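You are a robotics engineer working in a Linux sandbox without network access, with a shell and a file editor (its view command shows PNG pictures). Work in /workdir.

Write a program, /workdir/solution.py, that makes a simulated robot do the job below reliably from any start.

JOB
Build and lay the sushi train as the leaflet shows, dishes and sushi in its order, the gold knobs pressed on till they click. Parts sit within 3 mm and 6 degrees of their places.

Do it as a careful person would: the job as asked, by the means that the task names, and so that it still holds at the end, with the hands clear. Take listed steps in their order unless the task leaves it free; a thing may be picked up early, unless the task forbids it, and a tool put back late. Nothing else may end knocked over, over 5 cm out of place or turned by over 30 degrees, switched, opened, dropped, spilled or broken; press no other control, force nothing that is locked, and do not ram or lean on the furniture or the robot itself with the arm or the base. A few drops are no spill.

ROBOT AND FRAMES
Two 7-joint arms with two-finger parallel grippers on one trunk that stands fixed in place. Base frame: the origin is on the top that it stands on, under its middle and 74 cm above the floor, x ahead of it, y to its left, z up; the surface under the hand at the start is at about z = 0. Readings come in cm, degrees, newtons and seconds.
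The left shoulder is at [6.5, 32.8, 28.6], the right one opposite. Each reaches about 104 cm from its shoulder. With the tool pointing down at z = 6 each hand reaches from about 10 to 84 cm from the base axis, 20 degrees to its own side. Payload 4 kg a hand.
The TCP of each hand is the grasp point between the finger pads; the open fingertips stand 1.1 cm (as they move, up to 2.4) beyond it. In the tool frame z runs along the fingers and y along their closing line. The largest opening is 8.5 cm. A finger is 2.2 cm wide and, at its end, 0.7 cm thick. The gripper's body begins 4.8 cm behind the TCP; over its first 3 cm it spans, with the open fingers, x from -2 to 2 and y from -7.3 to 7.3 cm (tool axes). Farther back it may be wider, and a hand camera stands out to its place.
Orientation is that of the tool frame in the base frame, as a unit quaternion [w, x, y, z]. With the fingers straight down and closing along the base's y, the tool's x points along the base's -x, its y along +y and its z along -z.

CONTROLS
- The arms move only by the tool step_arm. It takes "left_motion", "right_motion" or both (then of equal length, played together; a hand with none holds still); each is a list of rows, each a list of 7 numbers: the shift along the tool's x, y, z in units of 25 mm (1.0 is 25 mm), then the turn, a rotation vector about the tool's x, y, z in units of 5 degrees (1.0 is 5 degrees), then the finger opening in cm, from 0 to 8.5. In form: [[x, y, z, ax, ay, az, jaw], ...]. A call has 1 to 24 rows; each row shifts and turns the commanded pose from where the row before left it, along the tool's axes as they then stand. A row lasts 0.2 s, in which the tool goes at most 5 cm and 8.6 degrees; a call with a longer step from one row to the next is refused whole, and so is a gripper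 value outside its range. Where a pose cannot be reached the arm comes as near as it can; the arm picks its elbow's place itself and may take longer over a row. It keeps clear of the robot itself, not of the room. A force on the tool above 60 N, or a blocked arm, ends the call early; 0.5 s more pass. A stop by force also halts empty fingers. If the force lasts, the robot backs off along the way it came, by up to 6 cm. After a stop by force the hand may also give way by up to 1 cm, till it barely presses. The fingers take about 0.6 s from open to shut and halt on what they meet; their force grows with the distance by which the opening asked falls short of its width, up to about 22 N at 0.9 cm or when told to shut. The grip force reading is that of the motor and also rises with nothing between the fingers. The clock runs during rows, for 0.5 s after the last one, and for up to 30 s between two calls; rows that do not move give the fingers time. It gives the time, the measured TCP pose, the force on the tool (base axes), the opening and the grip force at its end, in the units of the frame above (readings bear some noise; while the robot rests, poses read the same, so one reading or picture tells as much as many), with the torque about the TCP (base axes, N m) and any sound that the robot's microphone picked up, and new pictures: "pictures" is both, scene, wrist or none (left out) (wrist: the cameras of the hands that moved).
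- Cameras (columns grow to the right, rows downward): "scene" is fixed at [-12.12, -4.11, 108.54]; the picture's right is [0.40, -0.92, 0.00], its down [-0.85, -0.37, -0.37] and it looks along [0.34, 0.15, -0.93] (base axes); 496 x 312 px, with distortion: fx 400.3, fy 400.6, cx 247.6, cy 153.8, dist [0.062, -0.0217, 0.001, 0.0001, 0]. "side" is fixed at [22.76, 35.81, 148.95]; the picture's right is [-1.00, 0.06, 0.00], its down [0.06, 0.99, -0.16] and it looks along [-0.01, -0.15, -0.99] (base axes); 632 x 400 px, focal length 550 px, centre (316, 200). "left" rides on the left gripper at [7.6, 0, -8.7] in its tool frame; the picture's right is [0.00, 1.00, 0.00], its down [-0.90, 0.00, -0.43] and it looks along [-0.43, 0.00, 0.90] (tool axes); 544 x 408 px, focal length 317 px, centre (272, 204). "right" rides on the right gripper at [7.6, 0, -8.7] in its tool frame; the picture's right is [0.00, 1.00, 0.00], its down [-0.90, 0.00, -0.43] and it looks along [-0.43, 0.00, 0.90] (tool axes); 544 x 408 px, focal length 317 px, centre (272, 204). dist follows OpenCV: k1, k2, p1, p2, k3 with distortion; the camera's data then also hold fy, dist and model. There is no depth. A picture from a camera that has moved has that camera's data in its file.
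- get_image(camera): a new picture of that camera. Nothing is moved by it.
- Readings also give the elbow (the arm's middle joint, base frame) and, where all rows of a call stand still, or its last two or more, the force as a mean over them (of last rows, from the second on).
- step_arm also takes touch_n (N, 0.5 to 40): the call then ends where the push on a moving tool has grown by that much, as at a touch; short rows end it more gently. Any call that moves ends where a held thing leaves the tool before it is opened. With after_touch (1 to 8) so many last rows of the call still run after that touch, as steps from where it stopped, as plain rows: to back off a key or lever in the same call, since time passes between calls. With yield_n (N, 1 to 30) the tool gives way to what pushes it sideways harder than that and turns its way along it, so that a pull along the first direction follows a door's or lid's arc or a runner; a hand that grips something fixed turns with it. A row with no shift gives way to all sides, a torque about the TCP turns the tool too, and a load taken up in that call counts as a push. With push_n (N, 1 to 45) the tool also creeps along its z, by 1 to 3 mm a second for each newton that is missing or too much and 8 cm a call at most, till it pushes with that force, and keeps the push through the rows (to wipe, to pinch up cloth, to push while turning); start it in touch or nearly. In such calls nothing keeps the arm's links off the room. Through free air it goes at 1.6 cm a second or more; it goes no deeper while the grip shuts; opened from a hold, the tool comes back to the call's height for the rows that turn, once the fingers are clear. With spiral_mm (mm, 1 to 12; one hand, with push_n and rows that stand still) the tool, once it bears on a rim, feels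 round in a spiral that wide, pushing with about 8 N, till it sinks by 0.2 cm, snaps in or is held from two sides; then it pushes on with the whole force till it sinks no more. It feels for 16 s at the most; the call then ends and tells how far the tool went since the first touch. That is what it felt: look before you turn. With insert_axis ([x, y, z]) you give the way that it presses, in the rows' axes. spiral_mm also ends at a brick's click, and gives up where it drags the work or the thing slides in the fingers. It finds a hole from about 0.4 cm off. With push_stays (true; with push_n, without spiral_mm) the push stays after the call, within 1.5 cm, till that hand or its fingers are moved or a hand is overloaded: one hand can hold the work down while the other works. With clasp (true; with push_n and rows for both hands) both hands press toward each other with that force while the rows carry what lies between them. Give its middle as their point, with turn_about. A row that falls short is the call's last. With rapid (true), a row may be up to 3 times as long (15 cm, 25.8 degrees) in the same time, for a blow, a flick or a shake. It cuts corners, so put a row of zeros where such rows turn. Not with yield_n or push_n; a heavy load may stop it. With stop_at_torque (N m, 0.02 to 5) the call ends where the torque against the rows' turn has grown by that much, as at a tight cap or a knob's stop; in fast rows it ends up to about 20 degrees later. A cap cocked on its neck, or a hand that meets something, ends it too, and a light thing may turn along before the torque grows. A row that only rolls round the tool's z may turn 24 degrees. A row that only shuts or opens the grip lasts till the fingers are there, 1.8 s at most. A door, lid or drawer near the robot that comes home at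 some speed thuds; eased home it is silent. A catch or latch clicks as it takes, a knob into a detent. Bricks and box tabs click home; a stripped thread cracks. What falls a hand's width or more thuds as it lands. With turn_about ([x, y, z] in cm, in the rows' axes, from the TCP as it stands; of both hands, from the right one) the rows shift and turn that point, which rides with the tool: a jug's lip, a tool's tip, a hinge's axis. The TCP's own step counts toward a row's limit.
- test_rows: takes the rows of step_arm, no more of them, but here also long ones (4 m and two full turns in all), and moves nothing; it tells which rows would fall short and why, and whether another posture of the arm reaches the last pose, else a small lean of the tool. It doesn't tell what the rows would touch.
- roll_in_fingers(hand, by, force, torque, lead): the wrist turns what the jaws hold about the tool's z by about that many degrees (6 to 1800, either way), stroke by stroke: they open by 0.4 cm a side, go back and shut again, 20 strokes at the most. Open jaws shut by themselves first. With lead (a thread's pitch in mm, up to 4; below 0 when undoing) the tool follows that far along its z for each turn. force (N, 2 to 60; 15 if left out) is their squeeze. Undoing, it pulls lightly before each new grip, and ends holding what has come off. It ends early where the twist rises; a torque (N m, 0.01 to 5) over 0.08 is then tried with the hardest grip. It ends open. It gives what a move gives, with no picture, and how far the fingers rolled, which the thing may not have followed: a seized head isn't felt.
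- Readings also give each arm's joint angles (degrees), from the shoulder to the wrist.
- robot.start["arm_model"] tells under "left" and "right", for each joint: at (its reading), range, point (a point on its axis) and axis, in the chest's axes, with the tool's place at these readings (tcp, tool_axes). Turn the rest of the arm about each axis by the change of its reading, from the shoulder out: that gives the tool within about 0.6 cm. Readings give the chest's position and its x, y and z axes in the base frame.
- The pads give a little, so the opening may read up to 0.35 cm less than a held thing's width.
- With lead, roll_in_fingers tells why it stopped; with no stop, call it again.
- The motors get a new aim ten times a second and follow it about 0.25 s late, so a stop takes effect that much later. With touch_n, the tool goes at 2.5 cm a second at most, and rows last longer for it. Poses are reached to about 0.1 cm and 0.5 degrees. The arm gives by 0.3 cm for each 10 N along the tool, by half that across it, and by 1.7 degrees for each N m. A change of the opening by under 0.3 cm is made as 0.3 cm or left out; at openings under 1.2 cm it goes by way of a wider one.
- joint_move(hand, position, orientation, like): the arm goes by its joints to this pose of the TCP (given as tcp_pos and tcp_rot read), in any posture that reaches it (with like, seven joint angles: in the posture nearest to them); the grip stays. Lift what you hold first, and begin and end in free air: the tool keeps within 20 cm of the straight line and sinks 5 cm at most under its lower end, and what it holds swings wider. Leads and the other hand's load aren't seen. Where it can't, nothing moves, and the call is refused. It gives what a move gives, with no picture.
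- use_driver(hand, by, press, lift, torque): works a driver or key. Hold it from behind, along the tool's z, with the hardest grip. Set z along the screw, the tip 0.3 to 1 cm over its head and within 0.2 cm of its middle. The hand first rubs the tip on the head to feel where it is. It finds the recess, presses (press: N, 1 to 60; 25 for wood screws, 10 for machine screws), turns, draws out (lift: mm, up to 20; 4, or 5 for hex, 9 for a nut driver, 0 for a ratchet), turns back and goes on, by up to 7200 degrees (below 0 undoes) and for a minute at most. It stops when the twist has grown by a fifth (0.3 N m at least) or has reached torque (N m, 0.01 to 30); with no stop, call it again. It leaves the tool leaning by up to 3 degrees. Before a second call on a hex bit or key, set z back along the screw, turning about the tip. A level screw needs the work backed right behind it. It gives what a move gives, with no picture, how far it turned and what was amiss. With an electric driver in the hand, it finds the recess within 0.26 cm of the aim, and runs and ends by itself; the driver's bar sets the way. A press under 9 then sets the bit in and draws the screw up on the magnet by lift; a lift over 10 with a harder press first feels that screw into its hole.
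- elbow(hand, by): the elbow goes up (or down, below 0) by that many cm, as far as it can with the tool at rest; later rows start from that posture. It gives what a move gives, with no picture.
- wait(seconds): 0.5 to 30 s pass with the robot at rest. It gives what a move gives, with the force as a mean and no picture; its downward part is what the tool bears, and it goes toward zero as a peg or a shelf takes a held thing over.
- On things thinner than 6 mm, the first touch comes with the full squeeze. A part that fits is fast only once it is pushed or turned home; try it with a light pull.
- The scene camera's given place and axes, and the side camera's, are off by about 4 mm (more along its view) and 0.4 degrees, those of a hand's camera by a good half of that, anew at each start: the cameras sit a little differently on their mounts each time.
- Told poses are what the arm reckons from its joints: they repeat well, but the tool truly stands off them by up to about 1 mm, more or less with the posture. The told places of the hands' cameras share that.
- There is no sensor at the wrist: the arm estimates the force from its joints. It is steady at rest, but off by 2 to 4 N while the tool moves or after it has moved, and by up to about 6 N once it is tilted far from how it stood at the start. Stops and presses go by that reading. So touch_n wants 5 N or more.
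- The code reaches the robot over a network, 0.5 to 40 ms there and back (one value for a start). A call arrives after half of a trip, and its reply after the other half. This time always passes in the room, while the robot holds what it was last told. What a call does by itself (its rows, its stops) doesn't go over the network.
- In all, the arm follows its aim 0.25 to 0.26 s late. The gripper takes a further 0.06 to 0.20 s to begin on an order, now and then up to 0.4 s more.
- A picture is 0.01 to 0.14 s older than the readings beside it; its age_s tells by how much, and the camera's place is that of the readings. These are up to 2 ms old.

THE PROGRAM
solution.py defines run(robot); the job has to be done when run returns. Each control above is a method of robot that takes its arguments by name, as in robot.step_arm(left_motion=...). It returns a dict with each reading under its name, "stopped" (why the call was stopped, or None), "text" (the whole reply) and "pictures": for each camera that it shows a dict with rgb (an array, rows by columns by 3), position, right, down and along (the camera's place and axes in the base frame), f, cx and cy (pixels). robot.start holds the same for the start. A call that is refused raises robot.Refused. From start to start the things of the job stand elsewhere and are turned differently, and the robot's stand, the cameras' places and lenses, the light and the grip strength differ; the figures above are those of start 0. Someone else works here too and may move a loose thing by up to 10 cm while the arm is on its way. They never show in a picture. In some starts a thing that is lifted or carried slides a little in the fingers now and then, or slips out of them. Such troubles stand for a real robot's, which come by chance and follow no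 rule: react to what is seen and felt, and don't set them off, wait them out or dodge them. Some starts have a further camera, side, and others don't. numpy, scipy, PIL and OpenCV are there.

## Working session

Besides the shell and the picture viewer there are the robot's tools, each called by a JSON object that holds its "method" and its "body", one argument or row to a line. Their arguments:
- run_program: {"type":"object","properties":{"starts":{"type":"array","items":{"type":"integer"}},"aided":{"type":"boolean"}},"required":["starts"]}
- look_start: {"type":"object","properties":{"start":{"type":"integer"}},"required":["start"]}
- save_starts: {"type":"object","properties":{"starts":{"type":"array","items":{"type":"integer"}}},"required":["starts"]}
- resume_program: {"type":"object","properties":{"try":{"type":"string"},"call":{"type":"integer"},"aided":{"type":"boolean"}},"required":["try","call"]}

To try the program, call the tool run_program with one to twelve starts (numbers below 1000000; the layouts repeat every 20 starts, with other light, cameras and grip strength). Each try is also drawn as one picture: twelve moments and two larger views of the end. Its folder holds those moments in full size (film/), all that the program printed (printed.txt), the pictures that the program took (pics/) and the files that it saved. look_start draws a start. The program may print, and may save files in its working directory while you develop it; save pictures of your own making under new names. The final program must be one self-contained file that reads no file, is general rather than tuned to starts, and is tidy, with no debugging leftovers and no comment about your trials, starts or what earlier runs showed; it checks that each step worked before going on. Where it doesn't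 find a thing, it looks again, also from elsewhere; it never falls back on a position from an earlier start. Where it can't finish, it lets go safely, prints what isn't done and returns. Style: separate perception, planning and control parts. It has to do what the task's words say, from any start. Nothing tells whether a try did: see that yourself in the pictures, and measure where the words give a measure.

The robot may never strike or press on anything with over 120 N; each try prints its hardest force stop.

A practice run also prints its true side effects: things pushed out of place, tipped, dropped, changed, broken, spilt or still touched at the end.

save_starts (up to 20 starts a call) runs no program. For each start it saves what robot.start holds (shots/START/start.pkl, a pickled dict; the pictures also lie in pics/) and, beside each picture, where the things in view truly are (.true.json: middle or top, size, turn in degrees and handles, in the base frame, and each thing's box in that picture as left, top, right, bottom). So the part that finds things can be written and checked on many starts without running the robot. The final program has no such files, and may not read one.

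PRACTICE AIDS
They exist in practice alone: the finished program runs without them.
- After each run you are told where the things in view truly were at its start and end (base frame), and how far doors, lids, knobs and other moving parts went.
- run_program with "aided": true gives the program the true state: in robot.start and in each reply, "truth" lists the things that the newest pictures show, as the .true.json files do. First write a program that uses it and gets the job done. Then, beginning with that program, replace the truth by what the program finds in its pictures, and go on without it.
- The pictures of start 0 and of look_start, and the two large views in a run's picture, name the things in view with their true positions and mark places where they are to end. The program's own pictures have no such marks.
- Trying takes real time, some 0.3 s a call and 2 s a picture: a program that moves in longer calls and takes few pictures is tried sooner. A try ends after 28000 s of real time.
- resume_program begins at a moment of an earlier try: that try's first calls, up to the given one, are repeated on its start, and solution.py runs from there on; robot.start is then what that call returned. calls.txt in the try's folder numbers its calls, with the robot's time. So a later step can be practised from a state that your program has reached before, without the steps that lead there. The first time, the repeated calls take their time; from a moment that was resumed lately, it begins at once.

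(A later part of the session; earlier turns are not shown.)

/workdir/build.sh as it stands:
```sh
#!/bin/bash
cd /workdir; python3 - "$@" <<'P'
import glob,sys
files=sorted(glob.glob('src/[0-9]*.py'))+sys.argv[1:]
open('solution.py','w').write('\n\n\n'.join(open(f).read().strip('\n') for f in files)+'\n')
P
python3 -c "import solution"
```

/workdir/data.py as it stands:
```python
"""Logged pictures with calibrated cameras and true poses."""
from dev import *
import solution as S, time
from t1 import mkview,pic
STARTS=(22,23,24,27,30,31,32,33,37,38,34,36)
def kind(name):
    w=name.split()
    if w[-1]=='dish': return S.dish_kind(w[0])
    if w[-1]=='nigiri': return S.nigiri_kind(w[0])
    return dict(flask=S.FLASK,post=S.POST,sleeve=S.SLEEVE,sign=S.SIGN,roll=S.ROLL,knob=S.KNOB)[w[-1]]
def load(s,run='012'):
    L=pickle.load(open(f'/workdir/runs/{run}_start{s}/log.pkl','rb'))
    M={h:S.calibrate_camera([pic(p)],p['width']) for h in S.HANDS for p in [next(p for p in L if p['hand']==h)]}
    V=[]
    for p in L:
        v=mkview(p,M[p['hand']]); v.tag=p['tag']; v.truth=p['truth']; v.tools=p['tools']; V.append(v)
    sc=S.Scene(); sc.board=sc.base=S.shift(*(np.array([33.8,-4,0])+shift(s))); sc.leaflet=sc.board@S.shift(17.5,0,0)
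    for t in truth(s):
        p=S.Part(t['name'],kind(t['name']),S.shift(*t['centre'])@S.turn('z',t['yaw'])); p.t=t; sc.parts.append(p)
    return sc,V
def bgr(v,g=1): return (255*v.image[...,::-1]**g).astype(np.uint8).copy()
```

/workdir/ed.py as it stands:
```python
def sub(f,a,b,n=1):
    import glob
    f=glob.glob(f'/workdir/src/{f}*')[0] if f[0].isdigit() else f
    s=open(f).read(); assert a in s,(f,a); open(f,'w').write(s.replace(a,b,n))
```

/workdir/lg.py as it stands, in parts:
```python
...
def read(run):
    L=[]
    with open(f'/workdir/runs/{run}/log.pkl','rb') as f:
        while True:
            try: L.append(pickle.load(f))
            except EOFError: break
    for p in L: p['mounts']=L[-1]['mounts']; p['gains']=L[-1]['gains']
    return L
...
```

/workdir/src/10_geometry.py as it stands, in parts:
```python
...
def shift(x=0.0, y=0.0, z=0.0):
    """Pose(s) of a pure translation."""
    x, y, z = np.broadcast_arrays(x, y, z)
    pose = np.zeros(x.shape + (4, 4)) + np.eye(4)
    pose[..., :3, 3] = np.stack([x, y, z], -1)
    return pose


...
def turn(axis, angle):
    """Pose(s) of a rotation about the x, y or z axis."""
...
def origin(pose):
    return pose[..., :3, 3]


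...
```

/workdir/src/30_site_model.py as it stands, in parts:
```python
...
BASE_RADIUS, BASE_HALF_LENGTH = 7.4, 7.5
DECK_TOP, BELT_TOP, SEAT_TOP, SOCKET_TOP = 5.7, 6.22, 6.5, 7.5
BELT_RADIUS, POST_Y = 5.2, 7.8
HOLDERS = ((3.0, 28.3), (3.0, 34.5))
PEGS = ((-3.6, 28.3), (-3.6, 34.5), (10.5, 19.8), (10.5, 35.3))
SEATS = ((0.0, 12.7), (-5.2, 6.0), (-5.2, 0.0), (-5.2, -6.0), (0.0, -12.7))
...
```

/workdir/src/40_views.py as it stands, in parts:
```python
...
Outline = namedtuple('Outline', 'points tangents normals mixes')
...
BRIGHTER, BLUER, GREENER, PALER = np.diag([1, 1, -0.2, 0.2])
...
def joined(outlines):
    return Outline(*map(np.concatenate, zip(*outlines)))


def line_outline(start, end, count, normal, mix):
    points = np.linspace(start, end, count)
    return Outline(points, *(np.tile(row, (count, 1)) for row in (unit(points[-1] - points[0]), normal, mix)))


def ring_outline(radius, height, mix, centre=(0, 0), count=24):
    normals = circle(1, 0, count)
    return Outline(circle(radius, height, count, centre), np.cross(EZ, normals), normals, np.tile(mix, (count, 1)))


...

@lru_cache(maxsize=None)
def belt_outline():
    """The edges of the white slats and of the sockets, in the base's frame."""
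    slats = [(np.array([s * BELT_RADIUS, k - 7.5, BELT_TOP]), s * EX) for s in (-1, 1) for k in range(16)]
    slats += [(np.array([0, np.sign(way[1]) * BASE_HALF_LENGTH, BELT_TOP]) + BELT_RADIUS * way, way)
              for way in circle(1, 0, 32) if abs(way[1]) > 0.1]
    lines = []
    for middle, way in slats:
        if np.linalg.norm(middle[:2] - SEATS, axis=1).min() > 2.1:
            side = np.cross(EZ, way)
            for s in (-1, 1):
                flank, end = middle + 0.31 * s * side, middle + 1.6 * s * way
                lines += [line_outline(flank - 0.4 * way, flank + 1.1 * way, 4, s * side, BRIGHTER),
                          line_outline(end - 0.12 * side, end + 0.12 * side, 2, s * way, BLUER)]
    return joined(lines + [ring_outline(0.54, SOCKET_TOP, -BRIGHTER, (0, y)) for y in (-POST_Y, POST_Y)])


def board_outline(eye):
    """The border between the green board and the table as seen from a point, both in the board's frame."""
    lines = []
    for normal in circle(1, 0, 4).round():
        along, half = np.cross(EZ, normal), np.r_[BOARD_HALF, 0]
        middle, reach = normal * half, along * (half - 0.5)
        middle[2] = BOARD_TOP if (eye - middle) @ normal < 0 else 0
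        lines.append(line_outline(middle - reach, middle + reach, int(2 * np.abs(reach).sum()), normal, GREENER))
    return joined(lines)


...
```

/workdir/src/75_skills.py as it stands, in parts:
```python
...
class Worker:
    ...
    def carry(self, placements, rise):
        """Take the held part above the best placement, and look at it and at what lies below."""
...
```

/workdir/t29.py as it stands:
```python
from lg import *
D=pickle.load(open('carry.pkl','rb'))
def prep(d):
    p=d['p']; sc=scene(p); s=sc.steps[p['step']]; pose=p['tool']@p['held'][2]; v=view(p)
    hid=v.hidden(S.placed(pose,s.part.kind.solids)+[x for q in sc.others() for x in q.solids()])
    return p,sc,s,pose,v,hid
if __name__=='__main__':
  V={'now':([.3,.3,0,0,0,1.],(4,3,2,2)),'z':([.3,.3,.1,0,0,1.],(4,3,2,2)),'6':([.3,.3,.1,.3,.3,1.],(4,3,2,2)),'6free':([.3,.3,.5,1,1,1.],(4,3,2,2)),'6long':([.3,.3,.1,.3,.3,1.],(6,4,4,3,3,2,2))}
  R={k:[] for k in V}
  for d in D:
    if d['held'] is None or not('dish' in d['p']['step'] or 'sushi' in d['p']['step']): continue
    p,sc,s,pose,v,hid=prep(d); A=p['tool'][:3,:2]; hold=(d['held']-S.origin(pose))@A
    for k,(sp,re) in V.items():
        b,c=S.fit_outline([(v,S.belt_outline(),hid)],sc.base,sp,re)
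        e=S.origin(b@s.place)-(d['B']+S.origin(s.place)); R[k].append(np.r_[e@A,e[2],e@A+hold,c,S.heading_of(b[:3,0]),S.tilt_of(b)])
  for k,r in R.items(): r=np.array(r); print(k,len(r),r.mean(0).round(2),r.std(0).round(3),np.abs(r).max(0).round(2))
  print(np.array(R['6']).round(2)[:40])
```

```bash
cd /workdir && export OMP_NUM_THREADS=1 OPENBLAS_NUM_THREADS=1
python3 - <<'E'
from ed import sub
import re
s=open('/workdir/src/40_views.py').read()
a=s.index('@lru_cache(maxsize=None)\ndef belt_outline'); b=s.index('def board_outline')
s=s[:a]+'''@lru_cache(maxsize=None)
def belt_outline():
    """The edges of the white slats, as far as no seat lies on them, and of the sockets, in the base's frame."""
    straight, half_turn = 2 * BASE_HALF_LENGTH, np.pi * BELT_RADIUS
    lines = [ring_outline(0.52, SOCKET_TOP, -BRIGHTER, (0, y)) for y in (-POST_Y, POST_Y)]
    for end, run in product((0, 180), SLAT_PHASE + np.arange(SLATS // 2) * 2 * (straight + half_turn) / SLATS):
        bend = 180 * max(run - straight, 0) / half_turn
        slat = (turn('z', end) @ shift(0, min(run, straight) - BASE_HALF_LENGTH, BELT_TOP)
                @ turn('z', -bend) @ shift(-BELT_RADIUS))
        middle, way, side = origin(slat), slat[:3, 0], slat[:3, 1]
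        for s in (-1, 1):
            flank, tip, span = middle + 0.33 * s * side, middle + 1.61 * s * way, 0.7 if bend else 1.3
            lines += [line_outline(flank - 1.3 * way, flank + span * way, 7, s * side, BRIGHTER),
                      line_outline(tip - 0.15 * side, tip + 0.15 * side, 3, s * way, BLUER)]
    outline = joined(lines)
    free = np.linalg.norm(outline.points[:, None, :2] - SEATS, axis=-1).min(1) > 1.85
    return Outline(*(field[free] for field in outline))


'''+s[b:]
open('/workdir/src/40_views.py','w').write(s)
sub('30','BELT_RADIUS, POST_Y = 5.2, 7.8\n','BELT_RADIUS, POST_Y = 5.2, 7.8\nSLATS, SLAT_PHASE = 62, 0.005\n')
E
./build.sh; sed -i "s/V={'now'.*/V={'now':([.3,.3,0,0,0,1.],(4,3,2,2)),'z':([.3,.3,.05,0,0,1.],(4,3,2,2)),'6':([.3,.3,.05,.13,.13,1.],(4,3,2,2)),'6tight':([.3,.3,.01,.03,.03,.1],(4,3,2,2)),'6free':([.3,.3,.5,1,1,1.],(4,3,2,2))}/; /\[:40\]/d" t29.py; python3 t29.py
```

```text
now 68 [  0.03   0.01  -0.     0.04   0.   194.54   0.03   0.  ] [ 0.061  0.056  0.     0.06   0.044 57.845  0.18   0.   ] [  0.19   0.13   0.     0.18   0.12 377.     0.75   0.  ]
z 68 [  0.01   0.01  -0.05   0.02   0.   217.54   0.02   0.  ] [ 0.047  0.052  0.055  0.058  0.041 58.726  0.13   0.   ] [  0.12   0.13   0.18   0.17   0.11 392.     0.39   0.  ]
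6 68 [  0.01   0.    -0.05   0.02  -0.   220.72   0.02   0.17] [ 0.046  0.049  0.047  0.058  0.039 59.614  0.131  0.083] [  0.12   0.13   0.16   0.15   0.09 390.     0.37   0.47]
6tight 68 [  0.02   0.01  -0.03   0.03   0.   212.66  -0.04   0.04] [ 0.049  0.052  0.03   0.057  0.04  60.752  0.141  0.029] [  0.12   0.12   0.11   0.16   0.09 400.     0.46   0.15]
6free 68 [  0.01   0.    -0.05   0.02  -0.   220.66   0.03   0.25] [ 0.046  0.049  0.049  0.059  0.039 59.957  0.141  0.128] [  0.11   0.13   0.19   0.17   0.09 393.     0.38   0.66]
```

```bash
cd /workdir && cat src/60_planning.py; sed -n 75,140p src/20_robot_model.py
```

```text
# ======================================================================================
# Planning: postures, routes, viewpoints and grasps
# ======================================================================================

SWIVELS = np.array([0, -15, 15, -30, 30, -48, 48])
HOVER, SPARES, RELEASE = 5.0, (1.6, 0.7), 0.7

Stance = namedtuple('Stance', 'hand tool joints')
Grasp = namedtuple('Grasp', 'part hand hold width opening hover')
Grasp.__doc__ = """hold: the part's pose in the tool frame; hover: the stance from which the hand comes at it."""


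def crowding(gap, least, ample):
    """A cost that is zero for an ample gap, rises to one and is infinite below the least."""
    return np.where(gap < least, np.inf, np.clip((ample - gap) / (ample - least), 0, 1) ** 2)


def leaning_cost(tools):
    """A cost that grows with the tool's lean from straight down, and is infinite beyond the most."""
    lean = 180 - tilt_of(tools)
    return np.where(lean < 63, lean / 40 + (lean / 48) ** 3, np.inf)


def cheapest(options, complaint):
    """Of pairs of a cost and a choice, the choice that costs least."""
    options = [option for option in options if np.isfinite(option[0])]
    if not options:
        raise NoWay(complaint)
    return min(options, key=lambda option: option[0])[1]


def shortest_path(lengths):
    """Nodes of the shortest way from node 0 to node 1, or None."""
    best, before = np.full(len(lengths), np.inf), {}
    best[0], waiting = 0, set(range(len(lengths)))
    while 1 in waiting:
        node = min(waiting, key=lambda k: best[k])
        if np.isinf(best[node]):
            return None
        waiting.remove(node)
        for k in np.flatnonzero(best[node] + lengths[node] < best):
            best[k], before[k] = best[node] + lengths[node, k], node
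    path = [1]
    while path[0]:
        path.insert(0, int(before[path[0]]))
    return path


def load_spheres(kind, hold):
    """Spheres, in the tool frame, that cover a held part."""
    rows = []
    for solid in placed(hold, kind.solids):
        half = solid.half + [solid.radius, solid.radius, 0]
        size = max(half.min(), 0.7)
        grids = [np.linspace(-1, 1, 2 * int(h / size) - 1) * (h - size) if h >= 2 * size else [0] for h in half]
        radius = np.linalg.norm(np.where(half >= 2 * size, np.minimum(half, size), half))
        rows += [(*centre, radius) for centre in apply(solid.pose, list(product(*grids)))]
    return np.array(rows)


def gripping(grip, azimuth, pitch, offset, depth):
    """The tool's pose(s) in the frame of a part that it grips."""
    return (grip.frame @ turn('z', azimuth) @ turn('y', pitch) @ DOWN
            @ shift(offset, 0, depth - fingertip(grip.width)))


def grip_styles(grip, pose, offsets):
    """The ways to use a grip from above, in batches with the plainest first: prices, holds and their styles.

    Holds of one style are alike when it comes to setting the part down.
    """
    rows = np.array(list(product(grip.azimuths, range(-180, 180, 10), offsets, grip.depths)))
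    tools = gripping(grip, *rows.T)
    roll, ranks = np.abs(pose @ tools)[:, 2, 1], np.arange(len(rows)) % len(grip.depths)
    prices = leaning_cost(pose @ tools) + 8 * roll ** 2 + 4.8 * rows[:, 2] ** 2 + 0.8 * ranks
    order = [k for k in np.argsort(prices.round(3), kind='stable') if np.isfinite(prices[k]) and roll[k] < 0.3]
    batches = [order[k:k + 24] for k in range(0, len(order), 24)]
    if tilt_of(pose) < 1:
        rows[:, 0] = grip.azimuths[0]
    return [(prices[batch], inverse(tools[batch]), rows[batch]) for batch in batches]


def end_grips(kind):
    """Grips across a part's height, for one that lies on its side."""
    if kind is SIGN:
        return [Grip(shift(x) @ turn('x', 90), kind.height, (0, 180), (0.4, 0.1)) for x in (-POST_Y, POST_Y)]
    return [Grip(turn('x', 90), kind.height, (0, 180), (0.35, 0.15))] if kind.height < 6 else []


def fittings(kind, goal):
    """Placements into a goal pose. A placement gives, for a hold, tool poses and what each of them costs."""
    poses = goal @ turn('z', np.arange(0, 360, kind.period or 15))
    return lambda hold: (poses @ inverse(hold), np.zeros(len(poses)))


class Planner:
    """Finds collision-free ways for either arm in the scene as it is believed to be."""

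    def __init__(self, scene, arms, other_joints):
        """other_joints tells, for a hand, how its arm stands while the other one works."""
        self.scene, self.arms, self.other_joints = scene, arms, other_joints

    def surroundings(self, hand):
        joints = self.other_joints(other(hand))
        return self.scene.room() + TRUNK + ([] if joints is None else arm_solids(other(hand), joints))

    def limb_gap(self, hand, joints):
        elbow, wrist, tool = forward_kinematics(hand, joints)
        gap = clearance(self.surroundings(hand) + [TABLE], limb_centres(hand, elbow, wrist), LIMB_RADIUS)
        return np.minimum(gap, folding_gap(hand, elbow, tool) - 1)

    def postures(self, hand, tools):
        """Joint angles (n x k x 7) and a cost (n) for n straight moves through k tool poses each."""
        joints = inverse_kinematics(hand, tools[:, None], SWIVELS[:, None])
        valid = (np.ptp(joints, axis=2) < 45).all(-1)
        for barred in self.arms.refused[hand]:
            valid &= np.abs(joints[:, :, 0] - barred).max(-1) > 10
        cost = np.full(valid.shape, np.inf)
        if valid.any():
            spare = np.minimum(joints[valid] - JOINT_LOW, JOINT_HIGH - joints[valid]).min((1, 2))
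            cost[valid] = 2 * crowding(self.limb_gap(hand, joints[valid]).min(1), 1.0, 5) + crowding(spare, 0, 12)
        cost += (SWIVELS / 50) ** 2
        return joints[np.arange(len(tools)), cost.argmin(1)], cost.min(1)

    def hand_cost(self, hand, tools, opening, things, least=0.15, ample=1.0):
        """Cost of the hand's nearness to anything at each tool pose."""
        spheres = hand_spheres(opening)
        centres, radii = apply(tools, spheres[:, :3]), spheres[:, 3]
        body = np.where(spheres[:, 2] < -4, 0.35, 0.0)
        return (crowding(clearance(things, centres, radii + body, ample), least, ample)
                + crowding(clearance(self.surroundings(hand), centres, radii + 3 * body, 2.0), 0.3, 2.0)
                + crowding(clearance(self.scene.ground(), centres, radii + body, 0.4), 0.08, 0.2))

    def effort(self, hand, joints):
        return np.abs(joints - self.arms.joints(hand)).max(-1) / 180

    def stance(self, hand, tools):
        """The easiest stance at one of some tool poses."""
        joints, cost = self.postures(hand, tools[:, None])
        return cheapest([(c, Stance(hand, tool, q[0])) for c, tool, q in zip(cost, tools, joints)],
                        f'no posture for the {hand} arm')

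    def parking(self, hand):
        places = self.scene.board @ shift(np.array([-3, 1, -7]), 47 * SIDE[hand], 22)
        return self.stance(hand, places @ turn('z', 180) @ DOWN)

    def swing_gap(self, hand, start, end, spheres, solids):
        """Least gap at each sample of a move that is straight in the joints."""
        steps = np.linspace(0, 1, 3 + int(np.abs(end - start)[:6].max() / 1.2 + abs(end - start)[6] / 6))
        joints = start + steps[:, None] * (end - start)
        centres = apply(forward_kinematics(hand, joints)[2], spheres[:, :3])
        return np.minimum(clearance(solids, centres, spheres[:, 3], 2.0), self.limb_gap(hand, joints))

    def route(self, goal, spheres):
        """Stances to swing through, so that the spheres on the tool and the arm stay clear."""
        hand = goal.hand
        solids = self.scene.things() + self.scene.ground() + self.surroundings(hand)
        nodes, verdicts = [Stance(hand, self.arms.tool(hand), self.arms.joints(hand)), goal], {}
        ends = [self.swing_gap(hand, end.joints, end.joints, spheres, solids)[0] for end in nodes]

        def clear(i, j):
            if (i, j) not in verdicts:
                least = min([1.5] + [ends[k] - 0.15 for k in (i, j) if k < 2])
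                gaps = self.swing_gap(hand, nodes[i].joints, nodes[j].joints, spheres, solids)
                verdicts[i, j] = verdicts[j, i] = gaps.min() >= least and np.median(gaps) >= min(least + 0.7, 1.5)
            return verdicts[i, j]

        if clear(0, 1):
            return [goal]
        for scatter in (0, 12, 25):
            nodes += self.waypoints(*nodes[:2], scatter, spheres, solids)
            joints = np.array([node.joints for node in nodes])
            places = np.array([origin(node.tool) for node in nodes])
            lengths = (np.abs(joints[:, None] - joints).max(-1) + 25 + places[:, 2] / 2
                       + np.linalg.norm(places[:, None] - places, axis=-1))
            for edge in verdicts:
                lengths[edge] += 0 if verdicts[edge] else np.inf
            for _ in range(150):
                path = shortest_path(lengths)
                if not path:
                    break
                blocked = next((edge for edge in zip(path, path[1:]) if not clear(*edge)), None)
                if blocked is None:
                    return [nodes[k] for k in path[1:]]
                lengths[blocked] = lengths[blocked[::-1]] = np.inf
        self.arms.refused[hand].append(goal.joints)
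        raise Setback(f'no clear route for the {hand} hand')

    def waypoints(self, start, goal, scatter, spheres, solids):
        """Free stances above both ends of a move and between them or, with scatter, anywhere round its way."""
        hand, tools = goal.hand, []
        if scatter:
            shares = np.clip(RANDOM.uniform(-0.3, 1.3, (400, 1)), 0, 1)
            joints = start.joints + shares * (goal.joints - start.joints) + RANDOM.normal(0, scatter, (400, 7))
            joints = joints[((joints > JOINT_LOW + 3) & (joints < JOINT_HIGH - 3)).all(1)]
        else:
            middle = (origin(start.tool) + origin(goal.tool)) / 2
            for end in (start.tool, goal.tool):
                level = turn('z', heading_of(end[:3, 1]) - 90) @ DOWN
                tools += [moved_to(end, [*end[:2, 3], z]) for z in (17, 21.5, 26, 30) if z > end[2, 3] + 1]
                tools += [raised(end, 4), raised(end, -5), raised(end, -11)]
                for x, y in (middle[:2], end[:2, 3] - [7, 0], (self.scene.board[0, 3] - 10, middle[1]),
                             (self.scene.board[0, 3] - 12, end[1, 3])):
                    tools += [moved_to(level, [x, y, height]) for height in (15, 20, 24, 28)]
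            joints, cost = self.postures(hand, np.array(tools)[:, None])
            joints = joints[np.isfinite(cost), 0]
        tools = forward_kinematics(hand, joints)[2]
        gaps = np.minimum(clearance(solids, apply(tools, spheres[:, :3]), spheres[:, 3], 2.0), self.limb_gap(hand, joints))
        fit = (gaps > 1.7) & (tools[:, 2, 2] < -0.45) & (tools[:, 2, 3] < 34)
        for barred in self.arms.refused[hand]:
            fit &= np.abs(joints - barred).max(-1) > 10
        return [Stance(hand, tool, q) for tool, q in zip(tools[fit][:45], joints[fit])]

    def viewpoint(self, target, reach, hands=HANDS, best_slant=20, headings=range(0, 360, 20), apart=(), part=None):
        """A stance from which a hand's camera sees the target, from a direction unlike those in apart."""
        heading, slant, stretch = np.array(list(product(headings, (-15, 0, 10, 20, 30, 42, 55), (1, 1.2, 1.45)))).T
        tools = turn('z', heading) @ turn('y', 25.5 - slant) @ DOWN
        cameras = tools @ CAMERA_MOUNT
        sight = unit(cameras[:, :3, 2] - 0.05 * cameras[:, :3, 1])
        tools = moved_to(tools, target - (reach * stretch)[:, None] * sight - origin(cameras))
        rays = target - sight[:, None] * np.linspace(2.2, 15, 20)[:, None]
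        common = 3 * (stretch - 1) + 4 * np.clip(1.2 - clearance(self.scene.things(part), rays, 0, 1.2), 0, 1.5)
        common += ((slant - best_slant) / 22) ** 2
        for direction in apart:
            common += 16 * np.clip(sight @ unit(direction) - 0.75, 0, 1)
        options = []
        for hand in hands:
            joints, cost = self.postures(hand, tools[:, None])
            fit = np.isfinite(cost)
            if fit.any():
                cost = (cost + common + self.effort(hand, joints[:, 0]))[fit] + self.hand_cost(
                    hand, tools[fit], self.arms.jaw[hand], self.scene.things(), 1.5, 3.0)
                cost += self.crossing(hand, target)
                options.append((cost.min(), Stance(hand, tools[fit][cost.argmin()], joints[fit][cost.argmin(), 0])))
        return cheapest(options, 'no place to look from')

    def crossing(self, hand, point):
        """Cost of reaching over to the other hand's side."""
        return 0.04 * max(0, -SIDE[hand] * (point[1] - self.scene.board[1, 3]))

    def descents(self, hand, tools, width, spare, rise, things, own=()):
        """Cost and hover joints of coming straight down to each tool pose with the jaws round a part."""
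        joints, cost = self.postures(hand, np.stack([raised(tools, rise), tools], 1))
        for height, opening, solids in ((0, width, things), (0, width + spare, things),
                                        (rise / 3, width + spare, things), (rise, width + spare, [*things, *own])):
            fit = np.isfinite(cost)
            if fit.any():
                cost[fit] += self.hand_cost(hand, raised(tools[fit], height), opening, solids)
        return cost, joints[:, 0]

    def deliveries(self, part, hand, hold, width, placements, rise):
        """Tool poses that set a held part down, their costs and the joints that hover above them."""
        tools, costs = placements(hold)
        costs = costs + leaning_cost(tools)
        fit = np.isfinite(costs)
        if not fit.any():
            return tools[:0], costs[:0], []
        cost, joints = self.descents(hand, tools[fit], width, RELEASE, rise, self.scene.things(part))
        return tools[fit], cost + costs[fit], joints

    def delivery(self, grasp, placements, rise):
        """The stance from which a held part is lowered by rise into the best of some placements."""
        tools, costs, joints = self.deliveries(grasp.part, grasp.hand, grasp.hold, grasp.width, placements, rise)
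        return cheapest([(cost + self.effort(grasp.hand, q), Stance(grasp.hand, raised(tool, rise), q))
                         for tool, cost, q in zip(tools, costs, joints)], f'no way to set the {grasp.part.name} down')

    def grasp(self, part, grips, placements=None, rise=HOVER, offsets=(0, -0.5, 0.5)):
        """The best grasp of a part that also suits one of the placements; offsets: from the middle of the pads."""
        things, options = self.scene.things(part), [(np.inf, None)]
        poses = [part.pose] + [part.pose @ turn('x', 180)] * bool(part.kind.flips and tilt_of(part.pose) > 45)

        @lru_cache(maxsize=None)
        def onward_cost(hand, number, *style):
            hold = inverse(gripping(grips[number], *style))
            return min(self.deliveries(part, hand, hold, grips[number].width, placements, rise)[1], default=np.inf)

        batches = [(*batch, number, pose) for number, grip in enumerate(grips) for pose in poses
                   for batch in grip_styles(grip, pose, offsets)]
        for (prices, holds, styles, number, pose), hand, spare in product(
                sorted(batches, key=lambda batch: batch[0][0]), HANDS, SPARES):
            width, prices = grips[number].width, prices + self.crossing(hand, origin(pose)) + 0.7 * (spare < 1)
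            if prices[0] >= options[-1][0]:
                continue
            tools = pose @ inverse(holds)
            costs, joints = self.descents(hand, tools, width, spare, HOVER, things, part.solids())
            costs = np.nan_to_num(costs + prices + self.effort(hand, joints), nan=np.inf, posinf=np.inf)
            for k in np.argsort(costs):
                if costs[k] < options[-1][0] and placements:
                    costs[k] += onward_cost(hand, number, *styles[k])
                if costs[k] < options[-1][0]:
                    hover = Stance(hand, raised(tools[k], HOVER), joints[k])
                    options.append((costs[k], Grasp(part, hand, holds[k], width, width + spare, hover)))
        return cheapest(options, f'no way to grasp the {part.name}')

    def free_spots(self, part, near, count=4):
        """Points on the board with the most room round them, and a cost for each."""
        grid = np.array([(x, s * y, BOARD_TOP) for x in range(-11, 12, 2) for y in range(19, 36, 2) for s in (-1, 1)])
        points = apply(self.scene.board, grid)
        room = clearance(self.scene.things(part), points[:, None] + EZ / 2, 0.0, 9.0)
        costs = (9 - room) / 3 + np.linalg.norm(points - near, axis=1) / 25
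        costs += np.clip(part.radius + 2 - (BOARD_HALF - np.abs(grid[:, :2])).min(1), 0, 9) / 6
        spots = []
        for k in np.argsort(costs):
            if len(spots) < count and all(np.linalg.norm(points[k] - point) > 6.5 for point, _ in spots):
                spots.append((points[k], costs[k] / 2))
        return spots

    def restings(self, part, near, up=EZ):
        """Placements on a free spot of the board, with about this direction of the part upward."""
        things, spots = self.scene.things(part), self.free_spots(part, near)
        heading, lean = np.array(list(product(range(0, 360, 30), range(-60, 61, 10)))).T
        turns = turn('z', heading) @ turn('y', lean) @ DOWN
        foot = part.hull[part.hull[:, 2] < part.hull[:, 2].min() + 0.02]
        slack = 0.6 * np.degrees(np.arctan2(foot[:, 1].max(), part.kind.height / 2)) if up[2] > 0.9 else 15

        def placements(hold):
            misses = np.degrees(np.arccos(np.clip((turns @ hold)[:, 2, :3] @ up, -1, 1))) / slack
            poses = np.concatenate([moved_to(turns[misses < 1] @ hold, point) for point, _ in spots])
            costs = np.concatenate([2 * misses[misses < 1] ** 2 + cost for _, cost in spots])
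            if len(poses):
                poses = raised(poses, BOARD_TOP - apply(poses, part.hull)[..., 2].min(1))
                points = apply(poses, part.hull[::4])
                costs += crowding(clearance(things, points, 0.0, 3.0), 1.2, 3.0)
                costs[(self.scene.level(points, 1.5) != BOARD_TOP).any(1)] = np.inf
            return poses @ inverse(hold), costs

        return placements

    def righting(self, part):
        """A grasp and placements that stand a part upright on the board or, failing that, bring it into the open."""
        near, up = origin(part.pose), part.pose[2, :3]
        choices = [(part.kind.grips, EZ)]
        if tilt_of(part.pose) > 150 and part.kind.name != 'dish':
            choices += [(part.kind.grips, EY), (part.kind.grips, EX)]
        if tilt_of(part.pose) > 45:
            choices += [(part.kind.grips, up), (end_grips(part.kind), up)]
        for offsets, (grips, way) in product(((0, -0.5, 0.5), (-0.85, 0.85)), choices):
            placements = self.restings(part, near, way)
            try:
                return self.grasp(part, grips, placements, offsets=offsets), placements
            except NoWay:
                continue
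        raise NoWay(f'no way to grasp the {part.name}')

    def handover(self, grasp):
        """A stance that offers the sign, held by a tube's ends, and the other hand's hold of its panel there."""
        giver, taker, grip = grasp.hand, other(grasp.hand), SIGN.grips[0]
        points = [point for point, _ in self.free_spots(grasp.part, origin(self.arms.tool(giver)))]
        poses = np.array([shift(*point[:2], z) @ turn('z', heading) @ turn('x', roll) for point in points
                          for z in (9, 14) for heading in range(0, 360, 15) for roll in (-45, 45)])
        poses = poses[(poses[:, 1, 2] * SIDE[taker] > 0.5) & ((poses @ inverse(grasp.hold))[:, 2, 2] < -0.5)]
        things, giving = self.scene.things(), poses @ inverse(grasp.hold)
        joints, common = self.postures(giver, np.stack([giving, giving @ shift(z=-HOVER)], 1))
        common += (self.hand_cost(giver, giving, grasp.opening, things, 1.0, 3.0) + poses[:, 2, 3] / 10
                   + crowding(clearance(things, apply(poses, grasp.part.hull[::4])), 1.5, 3.0))
        options = []
        for azimuth in grip.azimuths:
            hold = inverse(gripping(grip, azimuth, 0, 0, grip.depths[0]))
            taking = poses @ inverse(hold)
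            costs = (common + self.postures(taker, np.stack([taking @ shift(z=-HOVER), taking], 1))[1]
                     + self.hand_cost(taker, taking, 3.0, things, 1.0, 3.0))
            options += [(cost, (Stance(giver, tool, q[0]), hold)) for cost, tool, q in zip(costs, giving, joints)]
        return cheapest(options, 'no place to hand the sign over')
def zyz_angles(rotation, sign):
    middle = sign * np.arccos(np.clip(rotation[..., 2, 2], -1, 1))
    first = np.arctan2(sign * rotation[..., 1, 2], sign * rotation[..., 0, 2])
    last = np.arctan2(sign * rotation[..., 2, 1], -sign * rotation[..., 2, 0])
    return np.degrees([first, middle, last])


def inverse_kinematics(hand, tool, swivel):
    """Joint angles for tool pose(s), the elbow swung from its highest place by swivel; NaN if out of reach."""
    s = SIDE[hand]
    span = apply(tool, [0, 0, -WRIST_TO_TCP]) - shoulder(hand)
    length = np.linalg.norm(span, axis=-1, keepdims=True)
    cosine = (length[..., 0] ** 2 - UPPER_ARM ** 2 - FOREARM ** 2) / (2 * UPPER_ARM * FOREARM)
    bend = np.degrees(np.arccos(np.clip(cosine, -0.999, 0.999)))
    line = span / length
    up = unit(EZ - line[..., 2:] * line)
    along = np.clip((length ** 2 + UPPER_ARM ** 2 - FOREARM ** 2) / (2 * length), -UPPER_ARM + 1, UPPER_ARM - 1e-3)
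    angle = np.radians(swivel + 0.01)[..., None]
    elbow = along * line + np.sqrt(UPPER_ARM ** 2 - along ** 2) * (
        np.cos(angle) * up + np.sin(angle) * np.cross(line, up))
    z_axis = unit(elbow)
    y_axis = unit(np.cross(z_axis, span - elbow))
    upper = np.stack([np.cross(y_axis, z_axis), y_axis, z_axis], -1)
    a = zyz_angles(upper, np.where(upper[..., 2, 0] <= 0, 1, -1))
    lower = upper @ turn('y', bend)[..., :3, :3]
    b = zyz_angles(np.swapaxes(lower, -1, -2) @ (tool @ turn('z', 180))[..., :3, :3], 1)
    joints = np.stack(np.broadcast_arrays(-s * a[0], a[1], s * a[2], bend, s * b[0], b[1], s * b[2]), -1)
    joints[((joints < JOINT_LOW) | (joints > JOINT_HIGH)).any(-1)] = np.nan
    return joints


def limb_centres(hand, elbow, wrist):
    """Centres of spheres that cover the upper arm and the forearm."""
    steps = np.array([0.25, 0.45, 0.65, 0.85, 1.0])[:, None]
    elbow, wrist = elbow[..., None, :], wrist[..., None, :]
    return np.concatenate([shoulder(hand) + steps * (elbow - shoulder(hand)),
                           elbow + steps[:-1] * (wrist - elbow)], -2)


def folding_gap(hand, elbow, tool):
    """The gap between a hand and its own upper arm and mount."""
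    spheres = hand_spheres(OPEN)
    spheres = spheres[spheres[:, 3] > 1]
    centres, upper = apply(tool, spheres[:, :3]), (elbow - shoulder(hand))[..., None, :]
    offsets = centres - shoulder(hand)
    along = np.clip((offsets * upper).sum(-1, keepdims=True) / UPPER_ARM ** 2, 0, 1)
    gaps = np.linalg.norm(offsets - along * upper, axis=-1) - LIMB_RADIUS - spheres[:, 3]
    return np.minimum(gaps.min(-1), clearance(MOUNTS, centres, spheres[:, 3], 8.0))


def rod(start, end, radius):
    """A cylinder that holds the capsule between two points."""
    axis = unit(end - start)
    across = unit(np.cross(axis, EX if abs(axis[0]) < 0.9 else EY))
    pose = shift(*(start + end) / 2)
    pose[:3, :3] = np.stack([across, np.cross(axis, across), axis], 1)
    return Solid(pose, np.array([0, 0, np.linalg.norm(end - start) / 2 + radius]), radius)


def arm_solids(hand, joints):
    """Solids round an arm and its hand, the upper arm first."""
    elbow, wrist, tool = forward_kinematics(hand, joints)
    return [rod(shoulder(hand), elbow, 5.5), rod(elbow, wrist, 5.5), rod(wrist, apply(tool, [0, 0, -12]), 5.0),
            box(tool @ shift(0, 0, -4), 2.2, 7.3, 6.5), box(tool @ shift(6, 0, -14), 4.6, 4.5, 6.5)]
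```

```bash
cd /workdir && cat x/rollloop.py; tail -32 runs/028_start27/printed.txt | cut -c1-200; cat fake.py; grep -n "!" runs/014_start37/events.txt | head
```

```text
def run(robot):
    s = robot.start
    h = min(('left', 'right'), key=lambda h: s.get(h + '_grip_width', 9)); T = [s['clock']]
    def J(j, n=1, rz=0, **k):
        r = robot.step_arm(**{h + '_motion': [[0] * 5 + [rz, j]] * n}, **k); dt = r['clock'] - T[0]; T[0] = r['clock']
        return dt, r[h + '_grip_width'], r[h + '_gripper_force'], bool(r['stopped'])
    for p, d, n, steps in PRE:
        out = []
        for k in range(n):
            J(3.3); r = J(p, 2); a = r
            for _ in range(steps): ask = a[1] - d; a = J(ask, 2)
            b = J(ask)
            out.append(f"{r[1]}{'*' * (r[2] > .3)}>{a[1]}/{a[2]},{b[2]}" + '!' * (a[3] or b[3]) + 'L' * (a[0] > 1.65))
            if b[2] < .4 and b[1] < 1.6: print(*out); return
        print(p, d, ' '.join(out))
    J(3.3)
1.85 0.25 1.85>1.59/2.0,1.3 1.81>1.55/3.1,2.0 1.85>1.59/2.6,1.7 1.89>1.63/1.4,1.2 1.85>1.59/2.1,2.1 1.89>1.63/1.3,1.9 1.85>1.59/1.6,1.6 1.89>1.63/1.3,1.5 1.85>1.59/2.0,2.0 1.89>1.63/1.0,1.7 1.85>1.59/
2.04>1.78/0.1,0.1!L
"""Plan the whole job on true poses with a kinematic mock and fake eyes."""
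from data import *
from mock import Mock
import sys,os,io,contextlib
from multiprocessing import Pool
KN=pickle.load(open('/workdir/knobs.pkl','rb'))
def world(n):
    T=truth(n); B=np.array([33.8,-4,0])+shift(n); f=f'/workdir/runs/012_start{n%20+20}/gt.pkl'; out=[]
    G=pickle.load(open(f,'rb')) if os.path.exists(f) else None
    for k,t in enumerate(T):
        K=kind(t['name']); c=np.array(t['centre']); P=S.shift(*c)@S.turn('z',t['yaw'])
        if t['tilt']>3:
            if G: P=G[k]
            else:
                r=c-B; hd=(0 if r[0]>0 else 180) if abs(r[0])-15>abs(r[1])-39 else (90 if r[1]>0 else -90); P=S.shift(*c)@S.turn('z',hd)@S.turn('y',t['tilt'])
        out.append((t['name'],K,S.levelled(K,P)))
    kn=KN.get(n%20+20) or []
    for k in range(2): out.append(('knob',S.KNOB,S.shift(*kn[k]) if len(kn)==2 else None))
    return B,out
def assign(parts,W):
    W=list(W); R={}
    for p in parts:
        k=next(k for k,(nm,K,P) in enumerate(W) if K.name==p.kind.name and (K.name not in('dish','nigiri') or nm.split()[0]==p.name.split()[0])); R[p]=W.pop(k)[2]
    return R
def one(n,verbose=False):
    B,W=world(n); m=Mock(n); log=[]
    class V: camera=np.eye(4)
    class Eyes(S.Eyes):
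        def overview(s): s.scene.board=s.scene.base=S.shift(*B); s.scene.leaflet=S.shift(*B)@S.shift(18,0,0); return True
        def learn_site(s,shots):
            for p,P in assign(s.scene.parts,W).items(): p.pose=P
            for p in s.scene.parts:
                if p.pose is None: p.pose=S.shift(*w.planner.free_spots(p,B+[0,25,0])[0][0])@S.shift(z=1.1)
        def note(s,shot,held=()):
            v=V(); v.view=V(); v.view.camera=shot.tool@S.CAMERA_MOUNT; return v
        def inspect(s,p,sights): pass
        def track(s,p,pose,sights): return pose
        def fit_base(s,sight): pass
        def hold(s,g,shot): return g.hold,None,None
    class Wk(S.Worker):
        def pick(s,g,*a):
            log.append(f"{g.part.name[:9]}:{g.hand[0]}{180-S.tilt_of(g.hover.tool):.0f}" + ('n' if g.opening-g.width<1 else '')); super().pick(g,*a)
        def release(s,pose,*a):
            log[-1]+=f">{180-S.tilt_of(s.arms.tool(s.grasp.hand)):.0f}"+(f"@{(S.origin(pose)-B)[:2].round(0)}" if pose[2,3]<5.9 else ''); super().release(pose,*a)
        def check_place(s,step,hand): step.part.done=True
        def press_home(s,*a): pass
        def __init__(s,r,sc):
            nonlocal w; super().__init__(r,sc); s.eyes=Eyes(s.arms,sc); s.arms.holds=lambda h,w:True; w=s
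    class J:
        def __init__(s,*a): pass
        def polished(s,p): return S.Match(p,1,1,1)
    w=None; o=(S.Worker,S.Judge); S.Worker,S.Judge=Wk,J; t=time.time(); buf=io.StringIO()
    try:
        with contextlib.redirect_stdout(buf): S.run(m)
    finally: S.Worker,S.Judge=o
    odd=[l for l in log if verbose or not l.endswith(('l0>0','r0>0'))]
    return f"{n} cpu{time.time()-t:.0f} clock{m.r['clock']:.0f} "+' '.join(odd)+'\n   '+buf.getvalue()[-400:].replace('the sushi train is built and laid\n','').replace('\n',' | ')
if __name__=='__main__':
    cv2.setNumThreads(0)
    with Pool(2) as P:
        for r in P.imap(one,[int(a) for a in sys.argv[1:]] or range(20)): print(r.rstrip(),flush=True)
49: 427.1    ! step_arm None snap
110: 900.5    ! joint_move stopped (right hand): the arm was blocked (upper arm on something outside); the commanded pose is now the measured one None
112: 902.2    ! joint_move stopped (right hand): the arm was blocked; the commanded pose is now the measured one None
```

```bash
cd /workdir && sed -n 104,116p runs/014_start37/events.txt | cut -c1-220; awk '$2+0>885 || $3+0>885' runs/014_start37/calls.txt | head -3 | cut -c1-300; grep -n "joint_move" runs/014_start37/calls.txt | tail -14 | cut -c1-330; ls runs/014_start37
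```

```text
 846.4    hold [-0.27  0.33] 0.1 q -0.03 0.03 a2456 #107
 850.6    lower 0.03 F [-0.1, 0.1, 1.4]  
 854.6    placed [-0.08  0.14] 0.3 q0.65 a1235 #108 True cpu59
 866.0 inspect roll sushi [ 16.94 -27.77   0.87] 90 #110
 866.0 pick roll sushi right [ 16.94 -27.77   0.87] tilt 90 lean 30 open 1.6 #111
 892.7    got 1.47 5.2
 900.5    ! joint_move stopped (right hand): the arm was blocked (upper arm on something outside); the commanded pose is now the measured one None
 900.5 ## roll sushi: the right arm was stopped: stopped (right hand): the arm was blocked (upper arm on something outside); the commanded pose is now the measured one
 902.2    ! joint_move stopped (right hand): the arm was blocked; the commanded pose is now the measured one None
 902.2 ## roll sushi: the right arm was stopped: stopped (right hand): the arm was blocked; the commanded pose is now the measured one
 911.5    hold [-0.09  0.33] -13.7 q 0.27 0.45 a1713 #114
 917.2    lower 0.11 F [0.8, 1.2, 1.7] stop 
 920.2 pick roll sushi right [ 10.99 -27.     2.45] tilt 0 lean 0 open 1.6 #115
405 885.9 s step_arm
406 888.6 s step_arm
407 890.0 s step_arm
448:448 971.5 s joint_move
455:455 988.1 s joint_move
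463:463 1003.7 s joint_move
464:464 1005.7 s joint_move
471:471 1016.9 s joint_move
472:472 1019.9 s joint_move
474:474 1024.4 s joint_move
477:477 1030.2 s joint_move
485:485 1043.5 s joint_move
492:492 1058.3 s joint_move
495:495 1061.6 s joint_move
503:503 1074.2 s joint_move
504:504 1076.2 s joint_move
511:511 1089.4 s joint_move
calls.txt
events.txt
film
film.png
log.pkl
pics
printed.txt
solution.py
```

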